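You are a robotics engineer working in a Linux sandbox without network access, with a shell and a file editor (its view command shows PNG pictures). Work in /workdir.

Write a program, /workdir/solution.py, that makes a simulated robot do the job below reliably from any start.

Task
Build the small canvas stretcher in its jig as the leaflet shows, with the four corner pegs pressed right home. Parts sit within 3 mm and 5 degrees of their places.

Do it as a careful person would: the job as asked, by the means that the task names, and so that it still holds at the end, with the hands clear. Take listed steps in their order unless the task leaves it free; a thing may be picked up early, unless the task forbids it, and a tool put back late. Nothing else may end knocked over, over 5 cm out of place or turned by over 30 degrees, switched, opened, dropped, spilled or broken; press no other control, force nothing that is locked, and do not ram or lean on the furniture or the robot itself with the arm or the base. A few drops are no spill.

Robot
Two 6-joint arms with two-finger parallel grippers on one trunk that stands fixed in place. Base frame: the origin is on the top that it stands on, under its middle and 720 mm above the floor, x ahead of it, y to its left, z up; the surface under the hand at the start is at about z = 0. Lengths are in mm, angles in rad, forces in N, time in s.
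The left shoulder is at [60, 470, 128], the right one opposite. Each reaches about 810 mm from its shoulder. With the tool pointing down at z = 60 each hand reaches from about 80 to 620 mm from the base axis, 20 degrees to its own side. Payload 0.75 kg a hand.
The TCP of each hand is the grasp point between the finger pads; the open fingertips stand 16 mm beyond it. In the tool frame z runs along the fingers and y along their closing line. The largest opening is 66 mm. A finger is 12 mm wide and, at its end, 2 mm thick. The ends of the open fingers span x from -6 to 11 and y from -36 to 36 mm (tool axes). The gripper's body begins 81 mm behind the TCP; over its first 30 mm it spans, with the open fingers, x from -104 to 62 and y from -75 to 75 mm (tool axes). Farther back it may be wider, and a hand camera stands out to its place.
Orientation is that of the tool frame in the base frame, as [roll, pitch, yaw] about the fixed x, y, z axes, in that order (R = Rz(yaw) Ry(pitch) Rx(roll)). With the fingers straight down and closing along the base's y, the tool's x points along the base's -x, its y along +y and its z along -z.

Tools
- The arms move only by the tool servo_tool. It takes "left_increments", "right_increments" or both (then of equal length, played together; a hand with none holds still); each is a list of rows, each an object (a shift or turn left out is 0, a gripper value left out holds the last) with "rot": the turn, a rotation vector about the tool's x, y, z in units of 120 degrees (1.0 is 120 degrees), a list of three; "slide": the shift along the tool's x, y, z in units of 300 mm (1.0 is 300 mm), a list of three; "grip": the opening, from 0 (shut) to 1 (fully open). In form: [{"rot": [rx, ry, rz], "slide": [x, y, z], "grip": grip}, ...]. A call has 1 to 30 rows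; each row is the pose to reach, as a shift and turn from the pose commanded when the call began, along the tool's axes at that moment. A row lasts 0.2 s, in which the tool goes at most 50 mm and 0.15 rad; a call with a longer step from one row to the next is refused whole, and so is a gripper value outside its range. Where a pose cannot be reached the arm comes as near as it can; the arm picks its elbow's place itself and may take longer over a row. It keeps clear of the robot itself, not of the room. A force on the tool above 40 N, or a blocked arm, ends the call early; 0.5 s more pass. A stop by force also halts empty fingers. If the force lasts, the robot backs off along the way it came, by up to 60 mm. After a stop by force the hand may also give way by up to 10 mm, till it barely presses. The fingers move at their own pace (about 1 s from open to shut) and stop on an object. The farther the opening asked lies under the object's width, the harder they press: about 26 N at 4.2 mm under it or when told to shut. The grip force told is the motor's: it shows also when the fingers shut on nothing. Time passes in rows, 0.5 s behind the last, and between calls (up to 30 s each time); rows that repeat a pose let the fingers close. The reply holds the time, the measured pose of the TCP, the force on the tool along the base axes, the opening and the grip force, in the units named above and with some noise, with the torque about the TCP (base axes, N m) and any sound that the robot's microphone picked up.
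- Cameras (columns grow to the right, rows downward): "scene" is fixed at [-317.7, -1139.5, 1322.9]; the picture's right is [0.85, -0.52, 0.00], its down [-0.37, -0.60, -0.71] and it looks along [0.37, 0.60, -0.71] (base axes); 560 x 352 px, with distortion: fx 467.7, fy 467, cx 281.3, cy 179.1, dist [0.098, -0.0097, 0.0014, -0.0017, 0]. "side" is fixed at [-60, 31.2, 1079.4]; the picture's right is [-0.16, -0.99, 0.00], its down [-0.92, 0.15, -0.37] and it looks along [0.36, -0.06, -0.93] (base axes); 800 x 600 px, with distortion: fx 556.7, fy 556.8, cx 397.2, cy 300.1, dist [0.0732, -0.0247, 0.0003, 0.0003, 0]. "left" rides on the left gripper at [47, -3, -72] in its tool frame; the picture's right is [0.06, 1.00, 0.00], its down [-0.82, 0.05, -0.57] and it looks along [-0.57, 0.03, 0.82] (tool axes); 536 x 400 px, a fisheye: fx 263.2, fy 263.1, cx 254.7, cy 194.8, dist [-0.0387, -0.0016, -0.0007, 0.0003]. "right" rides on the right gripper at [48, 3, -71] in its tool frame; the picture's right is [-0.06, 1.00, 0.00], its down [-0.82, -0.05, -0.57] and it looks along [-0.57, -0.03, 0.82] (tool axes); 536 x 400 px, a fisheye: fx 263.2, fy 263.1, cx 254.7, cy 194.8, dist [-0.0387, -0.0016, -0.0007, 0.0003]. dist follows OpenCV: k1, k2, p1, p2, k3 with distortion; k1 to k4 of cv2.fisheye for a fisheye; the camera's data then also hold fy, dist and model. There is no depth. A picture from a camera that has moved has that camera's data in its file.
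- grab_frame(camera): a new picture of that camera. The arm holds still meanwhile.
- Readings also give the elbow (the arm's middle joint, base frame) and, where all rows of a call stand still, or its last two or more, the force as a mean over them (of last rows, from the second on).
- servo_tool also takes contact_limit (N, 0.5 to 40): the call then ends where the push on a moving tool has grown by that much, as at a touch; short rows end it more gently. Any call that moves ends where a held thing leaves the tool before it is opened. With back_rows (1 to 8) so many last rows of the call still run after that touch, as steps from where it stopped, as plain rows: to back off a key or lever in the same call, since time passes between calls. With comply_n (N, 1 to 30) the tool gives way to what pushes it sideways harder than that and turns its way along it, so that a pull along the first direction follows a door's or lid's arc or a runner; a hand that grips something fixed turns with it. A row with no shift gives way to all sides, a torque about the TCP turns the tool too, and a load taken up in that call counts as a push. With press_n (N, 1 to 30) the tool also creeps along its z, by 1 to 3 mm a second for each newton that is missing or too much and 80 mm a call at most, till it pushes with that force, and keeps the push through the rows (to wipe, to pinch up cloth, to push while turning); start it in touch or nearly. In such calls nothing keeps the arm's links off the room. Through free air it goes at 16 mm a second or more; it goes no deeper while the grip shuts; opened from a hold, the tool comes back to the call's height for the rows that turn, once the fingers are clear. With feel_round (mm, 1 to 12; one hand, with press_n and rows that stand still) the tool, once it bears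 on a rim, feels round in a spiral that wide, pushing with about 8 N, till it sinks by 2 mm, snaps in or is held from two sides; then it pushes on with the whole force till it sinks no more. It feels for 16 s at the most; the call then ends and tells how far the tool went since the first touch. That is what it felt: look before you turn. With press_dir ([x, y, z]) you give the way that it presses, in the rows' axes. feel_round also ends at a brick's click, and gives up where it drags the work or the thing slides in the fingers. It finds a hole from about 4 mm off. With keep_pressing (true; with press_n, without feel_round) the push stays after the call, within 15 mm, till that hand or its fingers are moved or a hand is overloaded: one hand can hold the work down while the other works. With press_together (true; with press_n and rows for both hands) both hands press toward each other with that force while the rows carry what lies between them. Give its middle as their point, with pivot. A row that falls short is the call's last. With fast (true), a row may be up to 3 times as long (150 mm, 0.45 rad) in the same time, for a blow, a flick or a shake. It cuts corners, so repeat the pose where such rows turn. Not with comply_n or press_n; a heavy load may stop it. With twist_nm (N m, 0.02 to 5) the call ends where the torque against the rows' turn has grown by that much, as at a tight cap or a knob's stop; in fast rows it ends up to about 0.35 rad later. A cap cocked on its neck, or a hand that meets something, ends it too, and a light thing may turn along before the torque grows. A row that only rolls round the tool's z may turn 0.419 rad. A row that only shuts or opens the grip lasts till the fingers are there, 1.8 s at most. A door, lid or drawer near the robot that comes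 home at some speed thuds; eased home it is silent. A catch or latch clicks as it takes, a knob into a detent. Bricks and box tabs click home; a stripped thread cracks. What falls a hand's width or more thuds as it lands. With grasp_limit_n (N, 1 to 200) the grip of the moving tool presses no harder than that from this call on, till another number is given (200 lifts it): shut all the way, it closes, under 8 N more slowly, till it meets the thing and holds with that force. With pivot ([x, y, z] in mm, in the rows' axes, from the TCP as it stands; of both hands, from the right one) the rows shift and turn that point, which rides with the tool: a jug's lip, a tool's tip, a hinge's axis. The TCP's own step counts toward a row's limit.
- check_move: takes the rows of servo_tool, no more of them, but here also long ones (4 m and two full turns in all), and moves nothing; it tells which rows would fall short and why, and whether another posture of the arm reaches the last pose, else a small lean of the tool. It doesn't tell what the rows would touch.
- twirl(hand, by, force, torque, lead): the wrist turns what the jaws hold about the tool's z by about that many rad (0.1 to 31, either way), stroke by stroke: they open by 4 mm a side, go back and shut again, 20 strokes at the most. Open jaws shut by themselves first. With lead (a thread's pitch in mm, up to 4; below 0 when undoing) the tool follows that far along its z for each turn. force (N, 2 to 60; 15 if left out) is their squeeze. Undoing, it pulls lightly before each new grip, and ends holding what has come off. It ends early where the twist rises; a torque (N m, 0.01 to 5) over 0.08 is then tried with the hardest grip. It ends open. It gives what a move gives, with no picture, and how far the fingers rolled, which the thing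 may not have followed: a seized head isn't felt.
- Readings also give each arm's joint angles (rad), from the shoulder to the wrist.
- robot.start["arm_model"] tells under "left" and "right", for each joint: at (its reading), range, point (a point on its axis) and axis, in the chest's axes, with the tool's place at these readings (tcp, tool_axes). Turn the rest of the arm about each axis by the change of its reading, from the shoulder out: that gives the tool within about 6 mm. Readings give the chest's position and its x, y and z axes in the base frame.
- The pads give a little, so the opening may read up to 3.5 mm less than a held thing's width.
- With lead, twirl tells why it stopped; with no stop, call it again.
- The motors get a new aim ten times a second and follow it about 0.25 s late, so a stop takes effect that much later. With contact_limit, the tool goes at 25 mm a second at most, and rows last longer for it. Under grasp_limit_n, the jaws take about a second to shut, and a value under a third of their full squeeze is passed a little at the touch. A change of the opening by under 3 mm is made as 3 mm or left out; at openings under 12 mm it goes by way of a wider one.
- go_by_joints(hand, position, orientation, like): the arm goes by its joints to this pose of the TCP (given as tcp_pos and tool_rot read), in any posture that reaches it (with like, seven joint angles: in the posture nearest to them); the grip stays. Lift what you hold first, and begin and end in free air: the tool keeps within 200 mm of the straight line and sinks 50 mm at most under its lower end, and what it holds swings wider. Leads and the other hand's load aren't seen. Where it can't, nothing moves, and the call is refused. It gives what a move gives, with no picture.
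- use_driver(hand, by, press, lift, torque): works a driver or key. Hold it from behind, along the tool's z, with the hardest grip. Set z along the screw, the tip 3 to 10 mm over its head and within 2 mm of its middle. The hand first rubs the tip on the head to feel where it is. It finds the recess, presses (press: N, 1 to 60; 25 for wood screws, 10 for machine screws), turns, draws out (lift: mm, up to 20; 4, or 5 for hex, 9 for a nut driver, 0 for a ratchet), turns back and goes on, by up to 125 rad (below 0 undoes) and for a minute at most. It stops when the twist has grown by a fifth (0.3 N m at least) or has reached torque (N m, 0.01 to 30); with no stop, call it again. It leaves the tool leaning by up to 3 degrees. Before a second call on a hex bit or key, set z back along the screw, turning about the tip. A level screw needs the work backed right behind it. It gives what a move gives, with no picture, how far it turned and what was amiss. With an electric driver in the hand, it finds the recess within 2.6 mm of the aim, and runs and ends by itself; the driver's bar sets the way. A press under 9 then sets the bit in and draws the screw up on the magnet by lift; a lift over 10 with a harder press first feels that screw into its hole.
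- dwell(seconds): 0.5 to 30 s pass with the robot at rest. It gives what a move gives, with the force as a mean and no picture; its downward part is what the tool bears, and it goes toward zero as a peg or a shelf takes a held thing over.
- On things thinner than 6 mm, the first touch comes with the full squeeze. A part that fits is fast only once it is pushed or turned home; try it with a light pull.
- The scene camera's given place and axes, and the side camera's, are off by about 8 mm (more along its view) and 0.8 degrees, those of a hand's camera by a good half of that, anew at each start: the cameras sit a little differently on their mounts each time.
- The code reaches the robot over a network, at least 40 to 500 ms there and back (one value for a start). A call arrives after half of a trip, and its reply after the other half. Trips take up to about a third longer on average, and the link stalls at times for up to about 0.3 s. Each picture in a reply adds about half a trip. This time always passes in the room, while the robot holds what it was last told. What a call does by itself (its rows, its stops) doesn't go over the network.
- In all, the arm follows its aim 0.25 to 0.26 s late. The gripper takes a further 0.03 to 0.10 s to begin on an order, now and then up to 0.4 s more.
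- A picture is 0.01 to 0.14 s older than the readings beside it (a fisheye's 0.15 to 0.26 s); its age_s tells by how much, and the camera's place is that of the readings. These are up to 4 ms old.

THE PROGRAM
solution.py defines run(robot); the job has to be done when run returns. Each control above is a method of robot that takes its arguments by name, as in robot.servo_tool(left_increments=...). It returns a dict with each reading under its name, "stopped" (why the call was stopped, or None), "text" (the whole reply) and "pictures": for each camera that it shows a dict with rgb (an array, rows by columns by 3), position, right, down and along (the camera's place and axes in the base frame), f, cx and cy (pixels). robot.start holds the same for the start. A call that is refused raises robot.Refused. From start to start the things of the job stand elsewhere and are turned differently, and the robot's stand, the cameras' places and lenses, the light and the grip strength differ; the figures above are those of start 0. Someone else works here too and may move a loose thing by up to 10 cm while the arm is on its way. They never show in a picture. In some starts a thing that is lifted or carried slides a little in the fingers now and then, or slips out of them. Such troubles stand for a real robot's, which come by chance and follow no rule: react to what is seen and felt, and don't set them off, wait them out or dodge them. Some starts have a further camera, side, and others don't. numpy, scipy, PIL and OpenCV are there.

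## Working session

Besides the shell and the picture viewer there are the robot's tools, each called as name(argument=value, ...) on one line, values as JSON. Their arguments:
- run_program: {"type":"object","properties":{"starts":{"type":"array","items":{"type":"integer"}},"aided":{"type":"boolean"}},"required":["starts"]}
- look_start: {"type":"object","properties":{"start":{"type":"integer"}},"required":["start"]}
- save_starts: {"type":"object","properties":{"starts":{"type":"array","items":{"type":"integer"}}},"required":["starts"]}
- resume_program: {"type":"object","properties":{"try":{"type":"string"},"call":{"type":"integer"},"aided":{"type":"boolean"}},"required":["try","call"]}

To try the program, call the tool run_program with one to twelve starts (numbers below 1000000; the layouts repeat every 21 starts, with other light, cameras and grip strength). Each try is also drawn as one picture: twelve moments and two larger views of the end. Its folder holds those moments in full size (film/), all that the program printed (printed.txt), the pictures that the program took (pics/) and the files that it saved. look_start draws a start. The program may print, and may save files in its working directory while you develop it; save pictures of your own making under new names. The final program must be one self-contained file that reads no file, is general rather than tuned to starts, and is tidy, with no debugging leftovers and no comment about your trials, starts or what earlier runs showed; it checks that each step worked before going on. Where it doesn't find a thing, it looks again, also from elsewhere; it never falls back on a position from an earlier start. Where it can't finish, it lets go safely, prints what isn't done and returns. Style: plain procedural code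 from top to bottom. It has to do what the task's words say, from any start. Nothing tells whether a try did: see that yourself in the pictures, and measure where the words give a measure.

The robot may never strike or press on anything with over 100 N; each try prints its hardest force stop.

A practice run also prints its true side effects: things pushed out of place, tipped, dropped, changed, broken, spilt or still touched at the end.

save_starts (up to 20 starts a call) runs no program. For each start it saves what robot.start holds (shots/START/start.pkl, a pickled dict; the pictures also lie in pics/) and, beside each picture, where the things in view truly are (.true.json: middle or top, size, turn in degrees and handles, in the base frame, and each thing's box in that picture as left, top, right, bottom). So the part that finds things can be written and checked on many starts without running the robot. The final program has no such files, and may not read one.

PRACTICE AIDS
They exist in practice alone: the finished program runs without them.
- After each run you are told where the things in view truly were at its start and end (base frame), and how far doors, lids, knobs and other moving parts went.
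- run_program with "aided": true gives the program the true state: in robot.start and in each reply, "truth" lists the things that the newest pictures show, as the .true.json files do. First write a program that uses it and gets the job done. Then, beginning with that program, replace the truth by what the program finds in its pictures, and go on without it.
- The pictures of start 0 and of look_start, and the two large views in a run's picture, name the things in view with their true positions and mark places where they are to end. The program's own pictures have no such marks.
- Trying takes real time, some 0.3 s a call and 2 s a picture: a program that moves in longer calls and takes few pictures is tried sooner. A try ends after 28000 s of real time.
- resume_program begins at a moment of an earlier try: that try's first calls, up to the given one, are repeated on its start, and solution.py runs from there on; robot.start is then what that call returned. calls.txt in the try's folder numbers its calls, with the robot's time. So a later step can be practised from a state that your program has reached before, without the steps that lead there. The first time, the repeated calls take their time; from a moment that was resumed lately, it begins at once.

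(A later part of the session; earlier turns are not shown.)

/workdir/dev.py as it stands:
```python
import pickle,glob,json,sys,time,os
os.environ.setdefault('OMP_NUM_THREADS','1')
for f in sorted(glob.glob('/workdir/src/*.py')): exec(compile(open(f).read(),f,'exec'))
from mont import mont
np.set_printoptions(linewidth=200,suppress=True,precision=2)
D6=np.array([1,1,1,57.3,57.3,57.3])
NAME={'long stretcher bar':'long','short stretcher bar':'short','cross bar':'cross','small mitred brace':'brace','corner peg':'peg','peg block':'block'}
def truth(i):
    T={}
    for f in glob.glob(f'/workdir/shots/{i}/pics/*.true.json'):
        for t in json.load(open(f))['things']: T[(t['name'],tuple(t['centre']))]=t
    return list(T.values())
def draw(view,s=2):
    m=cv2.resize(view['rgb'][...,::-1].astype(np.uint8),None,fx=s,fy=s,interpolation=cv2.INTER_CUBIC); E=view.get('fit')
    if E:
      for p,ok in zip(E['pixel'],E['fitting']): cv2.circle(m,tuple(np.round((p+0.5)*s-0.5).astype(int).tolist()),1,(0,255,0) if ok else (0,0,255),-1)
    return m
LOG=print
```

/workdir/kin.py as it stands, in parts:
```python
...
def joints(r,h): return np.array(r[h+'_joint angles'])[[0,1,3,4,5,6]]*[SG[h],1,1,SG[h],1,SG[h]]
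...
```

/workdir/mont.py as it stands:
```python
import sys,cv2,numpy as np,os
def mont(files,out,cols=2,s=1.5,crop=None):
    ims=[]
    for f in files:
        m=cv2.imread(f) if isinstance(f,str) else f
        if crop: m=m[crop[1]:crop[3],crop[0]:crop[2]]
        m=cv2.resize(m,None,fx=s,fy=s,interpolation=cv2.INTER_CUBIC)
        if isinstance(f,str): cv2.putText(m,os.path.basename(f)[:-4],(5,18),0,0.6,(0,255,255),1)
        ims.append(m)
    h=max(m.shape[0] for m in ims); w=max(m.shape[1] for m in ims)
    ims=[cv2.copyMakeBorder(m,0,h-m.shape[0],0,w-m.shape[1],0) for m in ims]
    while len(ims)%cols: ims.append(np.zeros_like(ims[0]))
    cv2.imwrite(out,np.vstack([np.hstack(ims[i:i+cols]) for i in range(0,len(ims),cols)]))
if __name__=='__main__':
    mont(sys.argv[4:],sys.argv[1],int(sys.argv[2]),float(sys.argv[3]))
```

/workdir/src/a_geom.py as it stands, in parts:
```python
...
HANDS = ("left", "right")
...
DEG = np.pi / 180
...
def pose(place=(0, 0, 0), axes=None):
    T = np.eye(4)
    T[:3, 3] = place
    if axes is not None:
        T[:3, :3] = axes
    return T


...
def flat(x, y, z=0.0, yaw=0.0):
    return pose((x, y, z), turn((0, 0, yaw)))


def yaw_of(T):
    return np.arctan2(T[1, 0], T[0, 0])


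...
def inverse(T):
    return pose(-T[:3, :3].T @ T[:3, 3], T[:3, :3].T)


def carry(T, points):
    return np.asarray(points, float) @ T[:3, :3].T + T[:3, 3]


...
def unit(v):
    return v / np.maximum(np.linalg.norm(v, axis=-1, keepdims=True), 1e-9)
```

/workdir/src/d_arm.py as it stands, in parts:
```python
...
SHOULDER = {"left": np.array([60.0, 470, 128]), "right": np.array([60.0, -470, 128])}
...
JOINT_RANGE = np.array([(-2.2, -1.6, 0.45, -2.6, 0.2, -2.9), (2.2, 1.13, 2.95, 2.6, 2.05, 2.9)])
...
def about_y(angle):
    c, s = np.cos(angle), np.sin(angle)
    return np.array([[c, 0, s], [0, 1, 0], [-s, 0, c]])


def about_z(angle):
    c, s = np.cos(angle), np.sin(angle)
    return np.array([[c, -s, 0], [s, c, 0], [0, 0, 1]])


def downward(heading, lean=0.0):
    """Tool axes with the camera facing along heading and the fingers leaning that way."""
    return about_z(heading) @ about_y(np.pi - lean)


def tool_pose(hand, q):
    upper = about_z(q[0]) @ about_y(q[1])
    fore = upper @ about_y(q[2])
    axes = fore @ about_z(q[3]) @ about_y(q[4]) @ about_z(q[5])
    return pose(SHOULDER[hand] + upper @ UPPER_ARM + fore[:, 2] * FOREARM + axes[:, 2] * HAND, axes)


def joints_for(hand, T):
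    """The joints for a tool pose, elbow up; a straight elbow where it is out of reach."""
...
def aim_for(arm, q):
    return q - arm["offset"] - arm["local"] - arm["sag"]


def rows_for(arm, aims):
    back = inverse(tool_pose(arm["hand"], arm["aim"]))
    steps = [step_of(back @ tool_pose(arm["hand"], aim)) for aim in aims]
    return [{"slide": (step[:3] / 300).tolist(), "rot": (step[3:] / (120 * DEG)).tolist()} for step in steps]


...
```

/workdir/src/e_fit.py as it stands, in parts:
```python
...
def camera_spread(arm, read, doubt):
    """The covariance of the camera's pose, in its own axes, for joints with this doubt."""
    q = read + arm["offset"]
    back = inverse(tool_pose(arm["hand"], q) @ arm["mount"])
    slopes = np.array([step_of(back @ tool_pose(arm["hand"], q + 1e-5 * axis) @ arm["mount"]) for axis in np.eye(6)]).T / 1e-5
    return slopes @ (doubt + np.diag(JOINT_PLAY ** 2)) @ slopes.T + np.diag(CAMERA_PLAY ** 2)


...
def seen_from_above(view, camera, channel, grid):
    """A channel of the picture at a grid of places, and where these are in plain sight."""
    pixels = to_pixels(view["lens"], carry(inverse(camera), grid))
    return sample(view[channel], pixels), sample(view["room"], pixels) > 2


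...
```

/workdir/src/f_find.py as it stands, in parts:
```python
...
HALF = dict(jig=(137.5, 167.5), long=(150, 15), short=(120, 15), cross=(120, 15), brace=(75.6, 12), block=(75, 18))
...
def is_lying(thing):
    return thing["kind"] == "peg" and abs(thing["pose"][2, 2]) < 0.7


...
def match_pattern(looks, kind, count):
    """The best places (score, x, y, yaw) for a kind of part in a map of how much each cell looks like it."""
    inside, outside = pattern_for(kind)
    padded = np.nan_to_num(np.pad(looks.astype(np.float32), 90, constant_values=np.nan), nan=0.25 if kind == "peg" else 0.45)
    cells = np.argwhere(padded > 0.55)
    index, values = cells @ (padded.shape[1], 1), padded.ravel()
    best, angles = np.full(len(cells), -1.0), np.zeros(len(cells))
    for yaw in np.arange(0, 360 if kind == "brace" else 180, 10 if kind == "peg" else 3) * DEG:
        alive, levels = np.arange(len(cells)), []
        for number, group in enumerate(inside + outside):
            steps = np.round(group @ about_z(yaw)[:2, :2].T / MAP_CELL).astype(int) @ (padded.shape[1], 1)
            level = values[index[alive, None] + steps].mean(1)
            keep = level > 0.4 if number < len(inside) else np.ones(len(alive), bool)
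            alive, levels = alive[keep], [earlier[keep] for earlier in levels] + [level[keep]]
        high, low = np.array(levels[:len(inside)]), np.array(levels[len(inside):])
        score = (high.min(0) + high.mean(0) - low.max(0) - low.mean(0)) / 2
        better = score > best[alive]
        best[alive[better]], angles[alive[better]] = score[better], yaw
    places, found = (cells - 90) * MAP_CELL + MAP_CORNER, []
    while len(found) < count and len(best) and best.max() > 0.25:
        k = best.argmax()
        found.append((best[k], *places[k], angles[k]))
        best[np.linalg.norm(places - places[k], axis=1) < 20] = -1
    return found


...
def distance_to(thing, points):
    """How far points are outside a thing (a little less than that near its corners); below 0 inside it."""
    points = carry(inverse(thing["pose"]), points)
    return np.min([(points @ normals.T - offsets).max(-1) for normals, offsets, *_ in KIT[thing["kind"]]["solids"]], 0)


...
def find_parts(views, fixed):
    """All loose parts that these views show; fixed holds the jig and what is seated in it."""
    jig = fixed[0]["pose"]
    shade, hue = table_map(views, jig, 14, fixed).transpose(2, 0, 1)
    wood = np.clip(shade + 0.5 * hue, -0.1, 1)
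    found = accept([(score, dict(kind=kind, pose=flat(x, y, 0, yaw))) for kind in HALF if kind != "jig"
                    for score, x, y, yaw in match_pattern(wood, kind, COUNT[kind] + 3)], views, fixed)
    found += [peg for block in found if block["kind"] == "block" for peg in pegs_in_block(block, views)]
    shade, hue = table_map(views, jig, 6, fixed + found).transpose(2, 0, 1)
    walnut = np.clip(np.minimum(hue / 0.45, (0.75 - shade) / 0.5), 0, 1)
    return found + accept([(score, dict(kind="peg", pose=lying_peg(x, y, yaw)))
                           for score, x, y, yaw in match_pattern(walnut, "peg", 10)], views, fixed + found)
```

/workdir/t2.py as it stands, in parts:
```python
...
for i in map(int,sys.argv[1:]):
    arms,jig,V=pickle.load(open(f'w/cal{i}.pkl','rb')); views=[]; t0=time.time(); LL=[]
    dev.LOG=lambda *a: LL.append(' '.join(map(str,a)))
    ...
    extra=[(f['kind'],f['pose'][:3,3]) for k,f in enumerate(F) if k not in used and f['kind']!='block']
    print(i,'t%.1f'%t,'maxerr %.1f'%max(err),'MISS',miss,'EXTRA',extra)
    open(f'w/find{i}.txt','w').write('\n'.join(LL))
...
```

View /workdir/w/a.png

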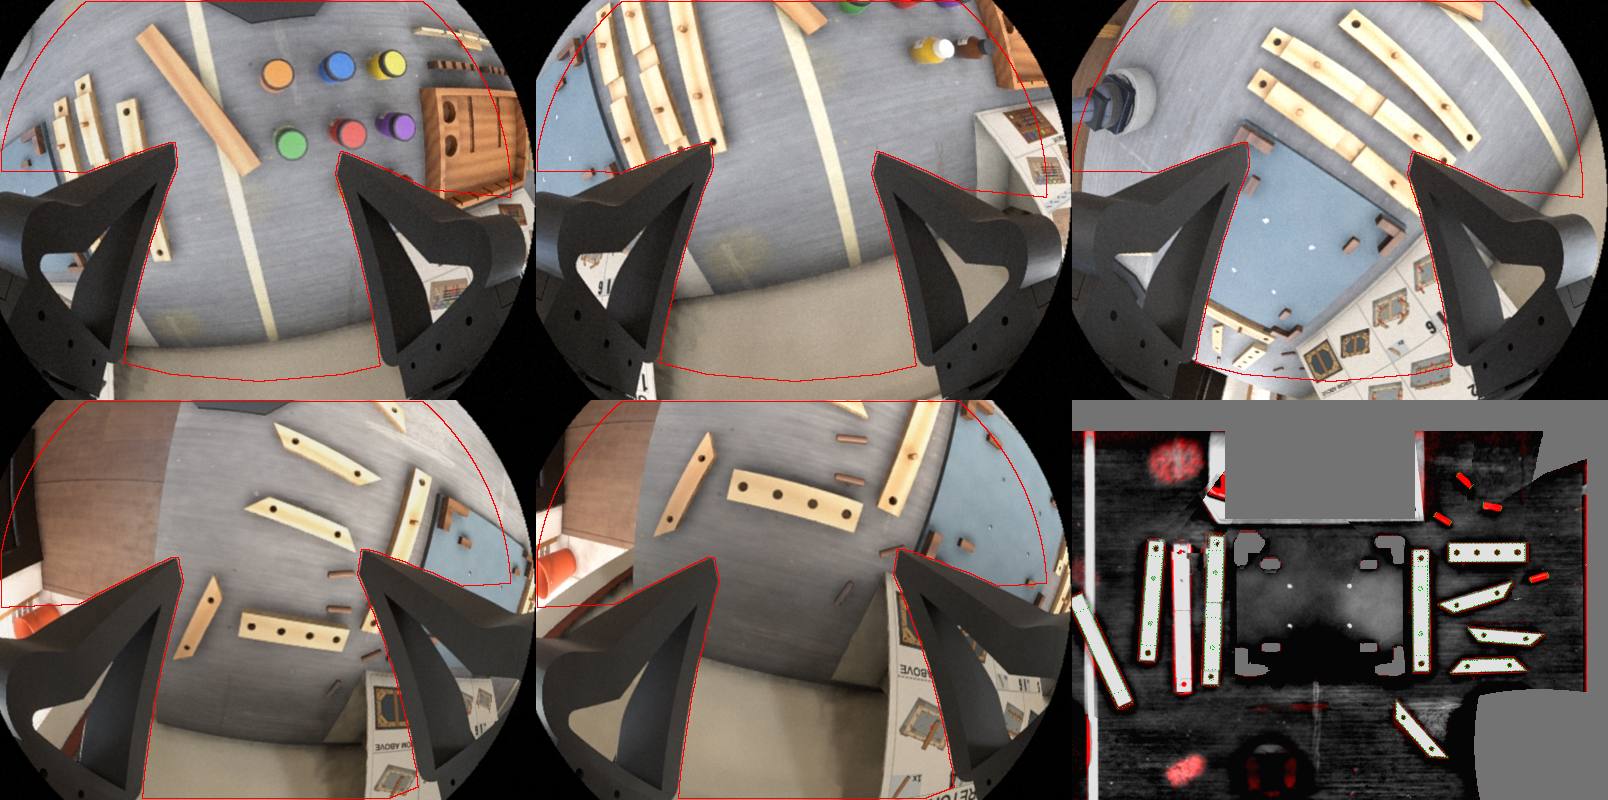

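```bash
cd /workdir; python3 - <<'E'
s=open('/workdir/src/f_find.py').read()
s=s.replace("""        best[np.linalg.norm(places - places[k], axis=1) < 20] = -1
""","""        best[(np.abs((places - places[k]) @ about_z(angles[k])[:2, :2]) < HALF.get(kind, (22, 10))).all(1)] = -1
""").replace("hue / 0.45","hue / 0.32")
s+='''

def find_leaflet(views, jig):
    """How far to the left of the jig the leaflet leans on the wall: where its paper is, over the darker table."""
    grid = np.array([[(172 + 0.725 * z, y, z) for y in range(-330, 431, 4)] for z in (8, 16, 24, 32)]) + jig[:3, 3]
    total, weights = 0, 1e-6
    for view in views:
        shade, clear = seen_from_above(view, view["camera"], "shade", grid)
        if clear.sum() > 100:
            total = total + (np.clip((shade - np.percentile(shade[clear], 90)) * 2 + 1, -1, 1) * clear).sum(0)
            weights = weights + clear.sum(0)
    return -330 + 210 + 4 * np.convolve(total / weights + np.zeros(grid.shape[1]), np.ones(106), "valid").argmax()
'''
open('/workdir/src/f_find.py','w').write(s)
s=open('t2.py').read()
s=s.replace("'EXTRA',extra)","'EXTRA',extra,'leaf',find_leaflet(views,jig)+round(jig[1,3]),[t['centre'] for t in truth(i) if t['name']=='leaflet'])")
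open('t2.py','w').write(s)
E
python3 t2.py 0 1 3 4 6 7 > w/o1 & python3 t2.py 9 11 13 14 16 19 > w/o2; wait; cat w/o1 w/o2
cat > src/g_plan.py <<'E'


# ---------------------------------------------------------------- keeping clear

# The hand as convex solids in tool axes: the fingers with the gap between them, then boxes for the rest.
FINGER_PLANES = unit(np.array([(1, 0, 0.364), (-1, 0, 0.364), (0, 1, 0.436), (0, -1, 0.436), (0, 0, 1), (0, 0, -1)]))
BODY_BOXES = np.array([[(-45, -75, -135), (62, 75, -81)], [(-108, -38, -145), (-45, 38, -81)], [(-60, -55, -240), (55, 55, -135)]])
BODY_CORNERS = np.array([(x, y, z) for low, high in BODY_BOXES for x in (low[0], high[0]) for y in (low[1], high[1])
                         for z in (low[2], high[2])])
BODY_MARGIN = 6.0


def grid_points(xs, ys, zs):
    return np.stack(np.meshgrid(xs, ys, zs), -1).reshape(-1, 3).astype(float)


def column(middle, radius, z0, z1):
    """Points on the side and the top of an upright cylinder."""
    rings = [(radius, z) for z in np.arange(z1, z0, -12)] + [(r, z1) for r in np.arange(radius, 0, -14)]
    return np.array([(middle[0] + r * np.cos(a), middle[1] + r * np.sin(a), z) for r, z in rings
                     for a in np.linspace(0, 2 * np.pi, int(r / 2) + 2)])


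def room_points(jig, leaflet):
    """Points on what stands round the work: the leaflet, the wall and its sill, the paint pots, the robot itself."""
    x, y = jig[:2, 3]
    sheet = grid_points([0], np.linspace(-220, 220, 36) + y + leaflet, np.arange(0, 275, 9))
    sheet[:, 0] = x + 161 + 0.725 * sheet[:, 2]
    along = np.arange(-700, 700, 20)
    found = [sheet, grid_points([x + 355], along, np.arange(0, 500, 20)), grid_points(x + np.arange(295, 355, 20), along, [250, 275, 300, 325]),
             grid_points(x + np.arange(-110, 300, 14), y + np.arange(588, 760, 14), [40, 60, 80]),
             column((0, 0), 52, 0, 55), column((0, 0), 29, 55, 200), column((-30, 0), 45, 200, 500)]
    found += [column((x + ahead, y + 541), 24, 0, 58) for ahead in (-87, -7)]
    for shoulder in SHOULDER.values():
        found += [column(shoulder, 108, 0, 12), column(shoulder, 72, 12, 90), column(shoulder, 105, 90, 170)]
    return np.concatenate(found)


def skin_points(kind):
    """Points on a part's edges and all over its upward faces."""
    found = [KIT[kind]["points"][::2]]
    for corners, _, z1, _ in KIT[kind]["prisms"]:
        low, high = np.min(corners, 0), np.max(corners, 0)
        found.append(grid_points(np.arange(low[0] + 3, high[0], 7), np.arange(low[1] + 3, high[1], 7), [z1]))
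    if kind == "peg":
        found += [KIT[kind]["points"][::4] * (1, 1, share) for share in (0.2, 0.6)]
    found = np.concatenate(found)
    return found[distance_to(dict(kind=kind, pose=np.eye(4)), found) < 0.5]


SKIN = {kind: skin_points(kind) for kind in KIT}


def obstacles(scene, without=None):
    return np.concatenate([scene["room"]] + [carry(thing["pose"], SKIN[thing["kind"]])
                                            for thing in scene["things"] if thing is not without])


def box_gap(points, low, high):
    return np.maximum(low - points, points - high).max(1).min(initial=99)


def clearance(T, opening, cloud, load=None):
    """The least room round the hand at this pose, and round its load (kind, pose in the tool), among a cloud of points."""
    near = carry(inverse(T), cloud[(np.abs(cloud - carry(T, (0, 0, -70))) < 230).all(1)])
    half = opening / 2 + 1.9
    offsets = (FINGER_PLANES * [(7.5, 0, 16), (-2.5, 0, 16), (0, half, 16), (0, -half, 16), (0, 0, 16), (0, 0, -81)]).sum(1)
    room = (near @ FINGER_PLANES.T - offsets).max(1).min(initial=99)
    body = min(carry(T, BODY_CORNERS)[:, 2].min(), *[box_gap(near, low, high) for low, high in BODY_BOXES])
    room = min(room, body - BODY_MARGIN)
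    if load is not None:
        points = KIT[load[0]]["points"]
        room = min(room, box_gap(carry(inverse(load[1]), near), points.min(0), points.max(0)), carry(T @ load[1], points[::8])[:, 2].min())
    return room


def raised(T, height):
    return pose((0, 0, height)) @ T


def strain(arm, T):
    """How awkward a tool pose is for an arm; endless where it is out of reach."""
    q = joints_for(arm["hand"], T) - arm["offset"]
    if (q < JOINT_RANGE[0]).any() or (q > JOINT_RANGE[1]).any():
        return np.inf
    return 4 * max(0, 0.8 - q[2]) + 3 * max(0, 0.6 - q[4]) + 0.3 * abs(q[3]) + 0.05 * abs(q[5]) + max(0, abs(q[5]) - 2.6)


def robot_allows(robot, arm, path):
    """Whether the robot's own check lets the tool go along these true joints."""
    path = np.array(path)[np.unique(np.linspace(0, len(path) - 1, 30).astype(int))]
    reply = robot.check_move(**{arm["hand"] + "_increments": rows_for(arm, aim_for(arm, path))})
    return "fall short" not in reply["text"]


def plan_way(arm, start, end, opening, cloud, load=None):
    """Joints from start to end that keep the hand and its load clear: straight, or by way of a point in between."""
    hand = arm["hand"]

    def sweep(a, b):
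        return list(np.linspace(a, b, int(np.abs(b - a) @ (18, 14, 12, 7, 7, 6)) + 2)[1:])

    def room_at(q):
        T = tool_pose(hand, q)
        return min(clearance(T, opening, cloud, load), carry(T, (0, 0, 16))[2])

    need = min(18, 0.8 * room_at(start) - 1, 0.8 * room_at(end) - 1)
    chance, vias = np.random.default_rng(0), []
    for _ in range(400):
        share = chance.uniform(0.1, 0.9)
        via = start + share * (end - start) + chance.normal(0, 1, 6) * (0.25, 0.25, 0.25, 0.1, 0.25, 0.8) * chance.uniform(0.3, 1.3)
        if ((via - arm["offset"] > JOINT_RANGE[0]) & (via - arm["offset"] < JOINT_RANGE[1])).all():
            length = sum(np.linalg.norm(step * (3, 3, 3, 1, 1, 0.7)) for step in (via - start, end - via))
            vias.append((length, via))
    for via in [(start + end) / 2] + [via for _, via in sorted(vias, key=lambda item: item[0])]:
        if room_at(via) > need:
            path = sweep(start, via) + sweep(via, end)
            if all(room_at(q) > need for q in path[2::5] + path):
                yield path


# ---------------------------------------------------------------- choosing how to move a part

def places_in_jig(kind):
    """Where the leaflet wants the parts of a kind, in the jig's axes."""
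    corners = [(a, b) for a in (1, -1) for b in (1, -1)]
    return dict(long=[flat(105 * a, 0, 12, np.pi / 2) for a in (1, -1)], short=[flat(0, 135 * b, 12) for b in (1, -1)],
                cross=[flat(0, 0, 12)], peg=[flat(105 * a, 135 * b, 30) for a, b in corners],
                brace=[flat(75 * a, 105 * b, 30, np.arctan2(b, a) - np.pi / 2) for a, b in corners])[kind]


def alike(kind, T):
    """All poses that put a part of this kind in the same place as T does."""
    spins = np.arange(0, 360, dict(peg=20 if abs(T[2, 2]) > 0.7 else 360, brace=360).get(kind, 180)) * DEG
    ends = (0, np.pi) if kind == "peg" else (0,)
    return [T @ pose(axes=about_z(spin) @ about_y(end)) for spin in spins for end in ends]


def grasp_at(point, heading, lean, tip):
    """A tool pose over a point, with the fingers' lowest corner at height tip and their end's middle over the point."""
    T = pose(axes=downward(heading, lean))
    corners = carry(T, [(7.5, 0, 16), (-2.5, 0, 16)])
    T[:3, 3] = np.r_[point[:2] - carry(T, (2.5, 0, 13))[:2], tip - corners[:, 2].min()]
    return T


def grasps_for(thing):
    """Ways to take a thing where it is: (cost, tool pose, its width between the fingers)."""
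    kind, T, found = thing["kind"], thing["pose"], []
    if is_lying(thing):
        along = np.arctan2(T[1, 2], T[0, 2])
        for quarter in range(4):
            for lean in (0, 15, -15, 30, -30) + ((45, -45) if quarter % 2 == 0 else ()):
                found.append((abs(lean) / 100 + 0.5 * (quarter % 2), grasp_at(T[:3, 3], along + quarter * np.pi / 2, lean * DEG, T[2, 3] - 4),
                              36 if quarter % 2 else 10))
    elif kind == "peg":
        found = [(abs(lean) / 25, grasp_at(T[:3, 3], heading * DEG, lean * DEG, T[2, 3] + 5), 10)
                 for heading in range(0, 360, 20) for lean in (0, 12, -12, 25, -25)]
    else:
        shifts = dict(long=(-26, 26, -42, 42), short=(0, -20, 20), cross=(0, -20, 20, -40, 40), brace=(0, -14, 14), block=(0,))[kind]
        found = [(abs(lean) / 25 + abs(shift) / 40, grasp_at(carry(T, (shift, 0, 0)), yaw_of(T) + flip, lean * DEG, T[2, 3] + 3), 2 * HALF[kind][1])
                 for shift in shifts for flip in (0, np.pi) for lean in (0, 10, -10, 20, -20, 30, -30, 42, -42)]
    return found


def opening_for(T, width, cloud):
    """The widest useful opening for coming down to this pose or leaving it, and the room that is left; or None."""
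    for gap in (9, 6, 4, 2.5):
        room = min(gap, *[clearance(raised(T, height), width + 2 * gap, cloud) for height in (0, 12, 30, 60)])
        if room > min(gap, 4) - 0.6:
            return width + 2 * gap, room
    return None


def plan_moves(scene, thing, goals, arms, cloud):
    """Ways to take a thing to one of the goals (cost, pose) in one grasp, the easiest first."""
    options, room = [], {}
    for arm in arms:
        for number, (cost, pick, width) in enumerate(grasps_for(thing)):
            cost += strain(arm, pick) + 0.3 * strain(arm, raised(pick, 55))
            grip = inverse(pick) @ thing["pose"]
            for goal_cost, goal in goals if cost < np.inf else ():
                for T in alike(thing["kind"], goal):
                    put = T @ inverse(grip)
                    total = cost + goal_cost + strain(arm, put) if put[2, 2] < -0.45 else np.inf
                    if total < np.inf:
                        options.append((total + 0.3 * strain(arm, raised(put, 55)), number, arm, pick, put, width, T))
    for cost, number, arm, pick, put, width, T in sorted(options, key=lambda option: option[0]):
        if number not in room:
            room[number] = opening_for(pick, width, cloud)
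        leaving = room[number] and cost < np.inf and opening_for(put, width, cloud)
        if leaving:
            yield dict(thing=thing, arm=arm, pick=pick, put=put, width=width, goal=T, opening=room[number][0], leaving=leaving[0],
                       cost=cost + 0.3 * (12 - min(room[number][1], 6) - min(leaving[1], 6)))
E
cat > t3.py <<'E'
import dev
from dev import *
dev.LOG=lambda *a:0
import itertools
for i in map(int,sys.argv[1:]):
    arms,jig,V=pickle.load(open(f'w/cal{i}.pkl','rb'))
    if not os.path.exists(f'w/scene{i}.pkl'):
        views=[]
        for (h,tag),v in V.items():
            if tag[0]=='s':
                a=arms[HANDS.index(h)]; v['camera']=tool_pose(h,v['read']+a['offset'])@a['mount']; v['spread']=camera_spread(a,v['read'],a['doubt']); views.append(v)
        fx=[dict(kind='jig',pose=jig)]
        pickle.dump(dict(things=fx+find_parts(views,fx),room=room_points(jig,find_leaflet(views,jig))),open(f'w/scene{i}.pkl','wb'))
    scene=pickle.load(open(f'w/scene{i}.pkl','rb')); out=[]; t0=time.time()
    for kind in ('long','short','cross','peg','brace'):
        slots=[jig@p for p in places_in_jig(kind)]; todo=[t for t in scene['things'] if t['kind']==kind]
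        while todo:
            best=[m for t in todo for m in itertools.islice(plan_moves(scene,t,[(0,s) for s in slots],arms,obstacles(scene,t)),1)]
            if not best: out.append('NO %s x%d'%(kind,len(todo))); break
            m=min(best,key=lambda m:m['cost']); m['thing']['pose']=m['goal']; todo=[t for t in todo if t is not m['thing']]
            slots=[s for s in slots if np.linalg.norm(s[:3,3]-m['goal'][:3,3])>1]
            out.append('%s %s c%.1f l%d/%d o%d'%(kind[:2],m['arm']['hand'][0],m['cost'],np.degrees(np.arccos(-m['pick'][2,2]*.99999)),np.degrees(np.arccos(-m['put'][2,2]*.99999)),m['opening']-m['width']))
    print(i,'t%.0f'%(time.time()-t0),' | '.join(out))
E
python3 t3.py 0 1 3 4 6 7 > w/o1 & python3 t3.py 9 11 13 14 16 19 > w/o2; wait; cat w/o1 w/o2
```

```text
0 t3.7 maxerr 3.8 MISS [] EXTRA [] leaf 31 []
1 t3.3 maxerr 8.7 MISS [] EXTRA [] leaf 6 [[597.0, 1.0, 133.0]]
3 t3.2 maxerr 7.9 MISS [] EXTRA [] leaf -16 []
4 t3.1 maxerr 12.0 MISS [] EXTRA [] leaf -26 []
6 t3.7 maxerr 8.5 MISS [] EXTRA [] leaf -3 []
7 t3.2 maxerr 5.8 MISS [] EXTRA [] leaf -20 []
9 t3.8 maxerr 3.6 MISS [] EXTRA [] leaf 83 []
11 t3.2 maxerr 8.4 MISS [] EXTRA [] leaf 89 []
13 t3.1 maxerr 7.2 MISS [] EXTRA [] leaf 9 []
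14 t3.2 maxerr 5.4 MISS [] EXTRA [] leaf 16 []
16 t3.4 maxerr 5.3 MISS [('corner peg', [531.0, -242.0, 5.0])] EXTRA [] leaf 14 [[592.0, 8.0, 133.0]]
19 t3.2 maxerr 7.0 MISS [] EXTRA [] leaf 15 [[596.0, -100.0, 133.0]]
0 t9 lo l c1.8 l0/0 o18 | lo l c2.9 l20/20 o18 | sh l c1.1 l0/0 o18 | sh r c1.2 l0/0 o18 | cr l c1.6 l10/10 o18 | NO peg x4 | br r c1.2 l0/0 o18 | br r c1.2 l0/0 o18 | br r c2.4 l0/0 o5 | NO brace x1
1 t12 lo l c2.2 l0/0 o18 | lo l c2.4 l0/0 o18 | sh l c1.2 l0/0 o18 | sh r c1.2 l0/0 o18 | cr l c1.2 l0/0 o18 | NO peg x4 | br r c1.1 l0/0 o18 | br r c2.0 l10/10 o18 | NO brace x2
3 t11 lo l c1.8 l0/0 o18 | lo l c2.3 l10/10 o18 | sh l c1.1 l0/0 o18 | NO short x1 | cr l c1.2 l0/0 o18 | pe r c0.3 l0/0 o18 | NO peg x3 | br r c1.1 l0/0 o18 | br r c1.2 l0/0 o18 | br r c2.2 l20/19 o18 | NO brace x1
4 t12 lo l c1.8 l0/0 o18 | lo l c2.3 l10/10 o18 | sh l c1.1 l0/0 o18 | sh r c1.2 l0/0 o18 | cr l c1.1 l0/0 o18 | pe r c0.3 l0/0 o18 | pe r c0.3 l0/0 o18 | NO peg x2 | br r c1.1 l0/0 o18 | br r c1.2 l0/0 o18 | br r c2.2 l20/20 o18 | NO brace x1
6 t8 lo l c1.8 l0/0 o18 | lo l c2.4 l10/9 o18 | sh l c1.2 l0/0 o18 | sh r c1.2 l0/0 o18 | cr l c1.2 l0/0 o18 | pe r c0.3 l0/0 o18 | pe r c0.3 l0/0 o18 | NO peg x2 | br r c1.1 l0/0 o18 | br r c1.2 l0/0 o18 | br r c2.2 l10/10 o18 | NO brace x1
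7 t4 lo l c1.8 l0/0 o18 | lo l c2.3 l10/9 o18 | sh r c1.2 l0/0 o18 | sh l c2.7 l0/0 o5 | cr l c1.2 l0/0 o18 | NO peg x4 | br r c1.1 l0/0 o18 | br r c1.3 l0/0 o18 | br r c2.2 l10/10 o18 | NO brace x1
9 t19 lo l c1.8 l0/0 o18 | lo l c1.8 l0/0 o18 | sh l c1.2 l0/0 o18 | sh r c1.3 l0/0 o12 | cr l c1.2 l0/0 o18 | pe r c0.3 l0/0 o18 | NO peg x3 | br r c1.1 l0/0 o18 | br r c1.1 l0/0 o18 | br r c2.5 l20/20 o18 | NO brace x1
11 t18 lo l c1.8 l0/0 o18 | lo l c3.1 l0/0 o18 | sh r c1.2 l0/0 o18 | sh l c1.2 l0/0 o18 | cr l c1.2 l0/0 o18 | pe r c0.3 l0/0 o18 | NO peg x3 | br r c1.1 l0/0 o18 | br r c1.2 l0/0 o18 | br r c2.2 l10/10 o18 | NO brace x1
13 t9 lo l c1.8 l0/0 o18 | lo r c3.4 l20/19 o18 | sh r c1.2 l0/0 o18 | sh l c2.4 l0/0 o18 | cr l c1.8 l0/0 o8 | NO peg x4 | br r c1.2 l0/0 o18 | br r c1.2 l0/0 o18 | br r c2.1 l10/10 o18 | NO brace x1
14 t10 lo l c1.8 l0/0 o18 | lo l c2.3 l10/10 o18 | sh l c1.1 l0/0 o18 | sh r c1.2 l0/0 o18 | cr l c1.7 l0/0 o18 | NO peg x4 | br r c1.2 l0/0 o18 | br r c1.6 l0/0 o18 | br r c2.3 l20/19 o18 | NO brace x1
16 t7 lo l c1.8 l0/0 o18 | lo l c2.4 l10/9 o18 | sh l c1.2 l0/0 o18 | sh r c1.2 l0/0 o18 | cr l c1.6 l0/0 o18 | NO peg x3 | br r c1.2 l0/0 o18 | br r c1.2 l0/0 o18 | br r c2.2 l20/19 o18 | NO brace x1
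19 t23 lo l c2.0 l0/0 o18 | lo l c3.0 l30/30 o18 | sh l c1.2 l0/0 o18 | sh r c1.9 l0/0 o18 | cr l c5.1 l30/29 o18 | NO peg x4 | br r c1.2 l0/0 o18 | br r c1.2 l0/0 o18 | br r c3.2 l20/19 o5 | NO brace x1
```

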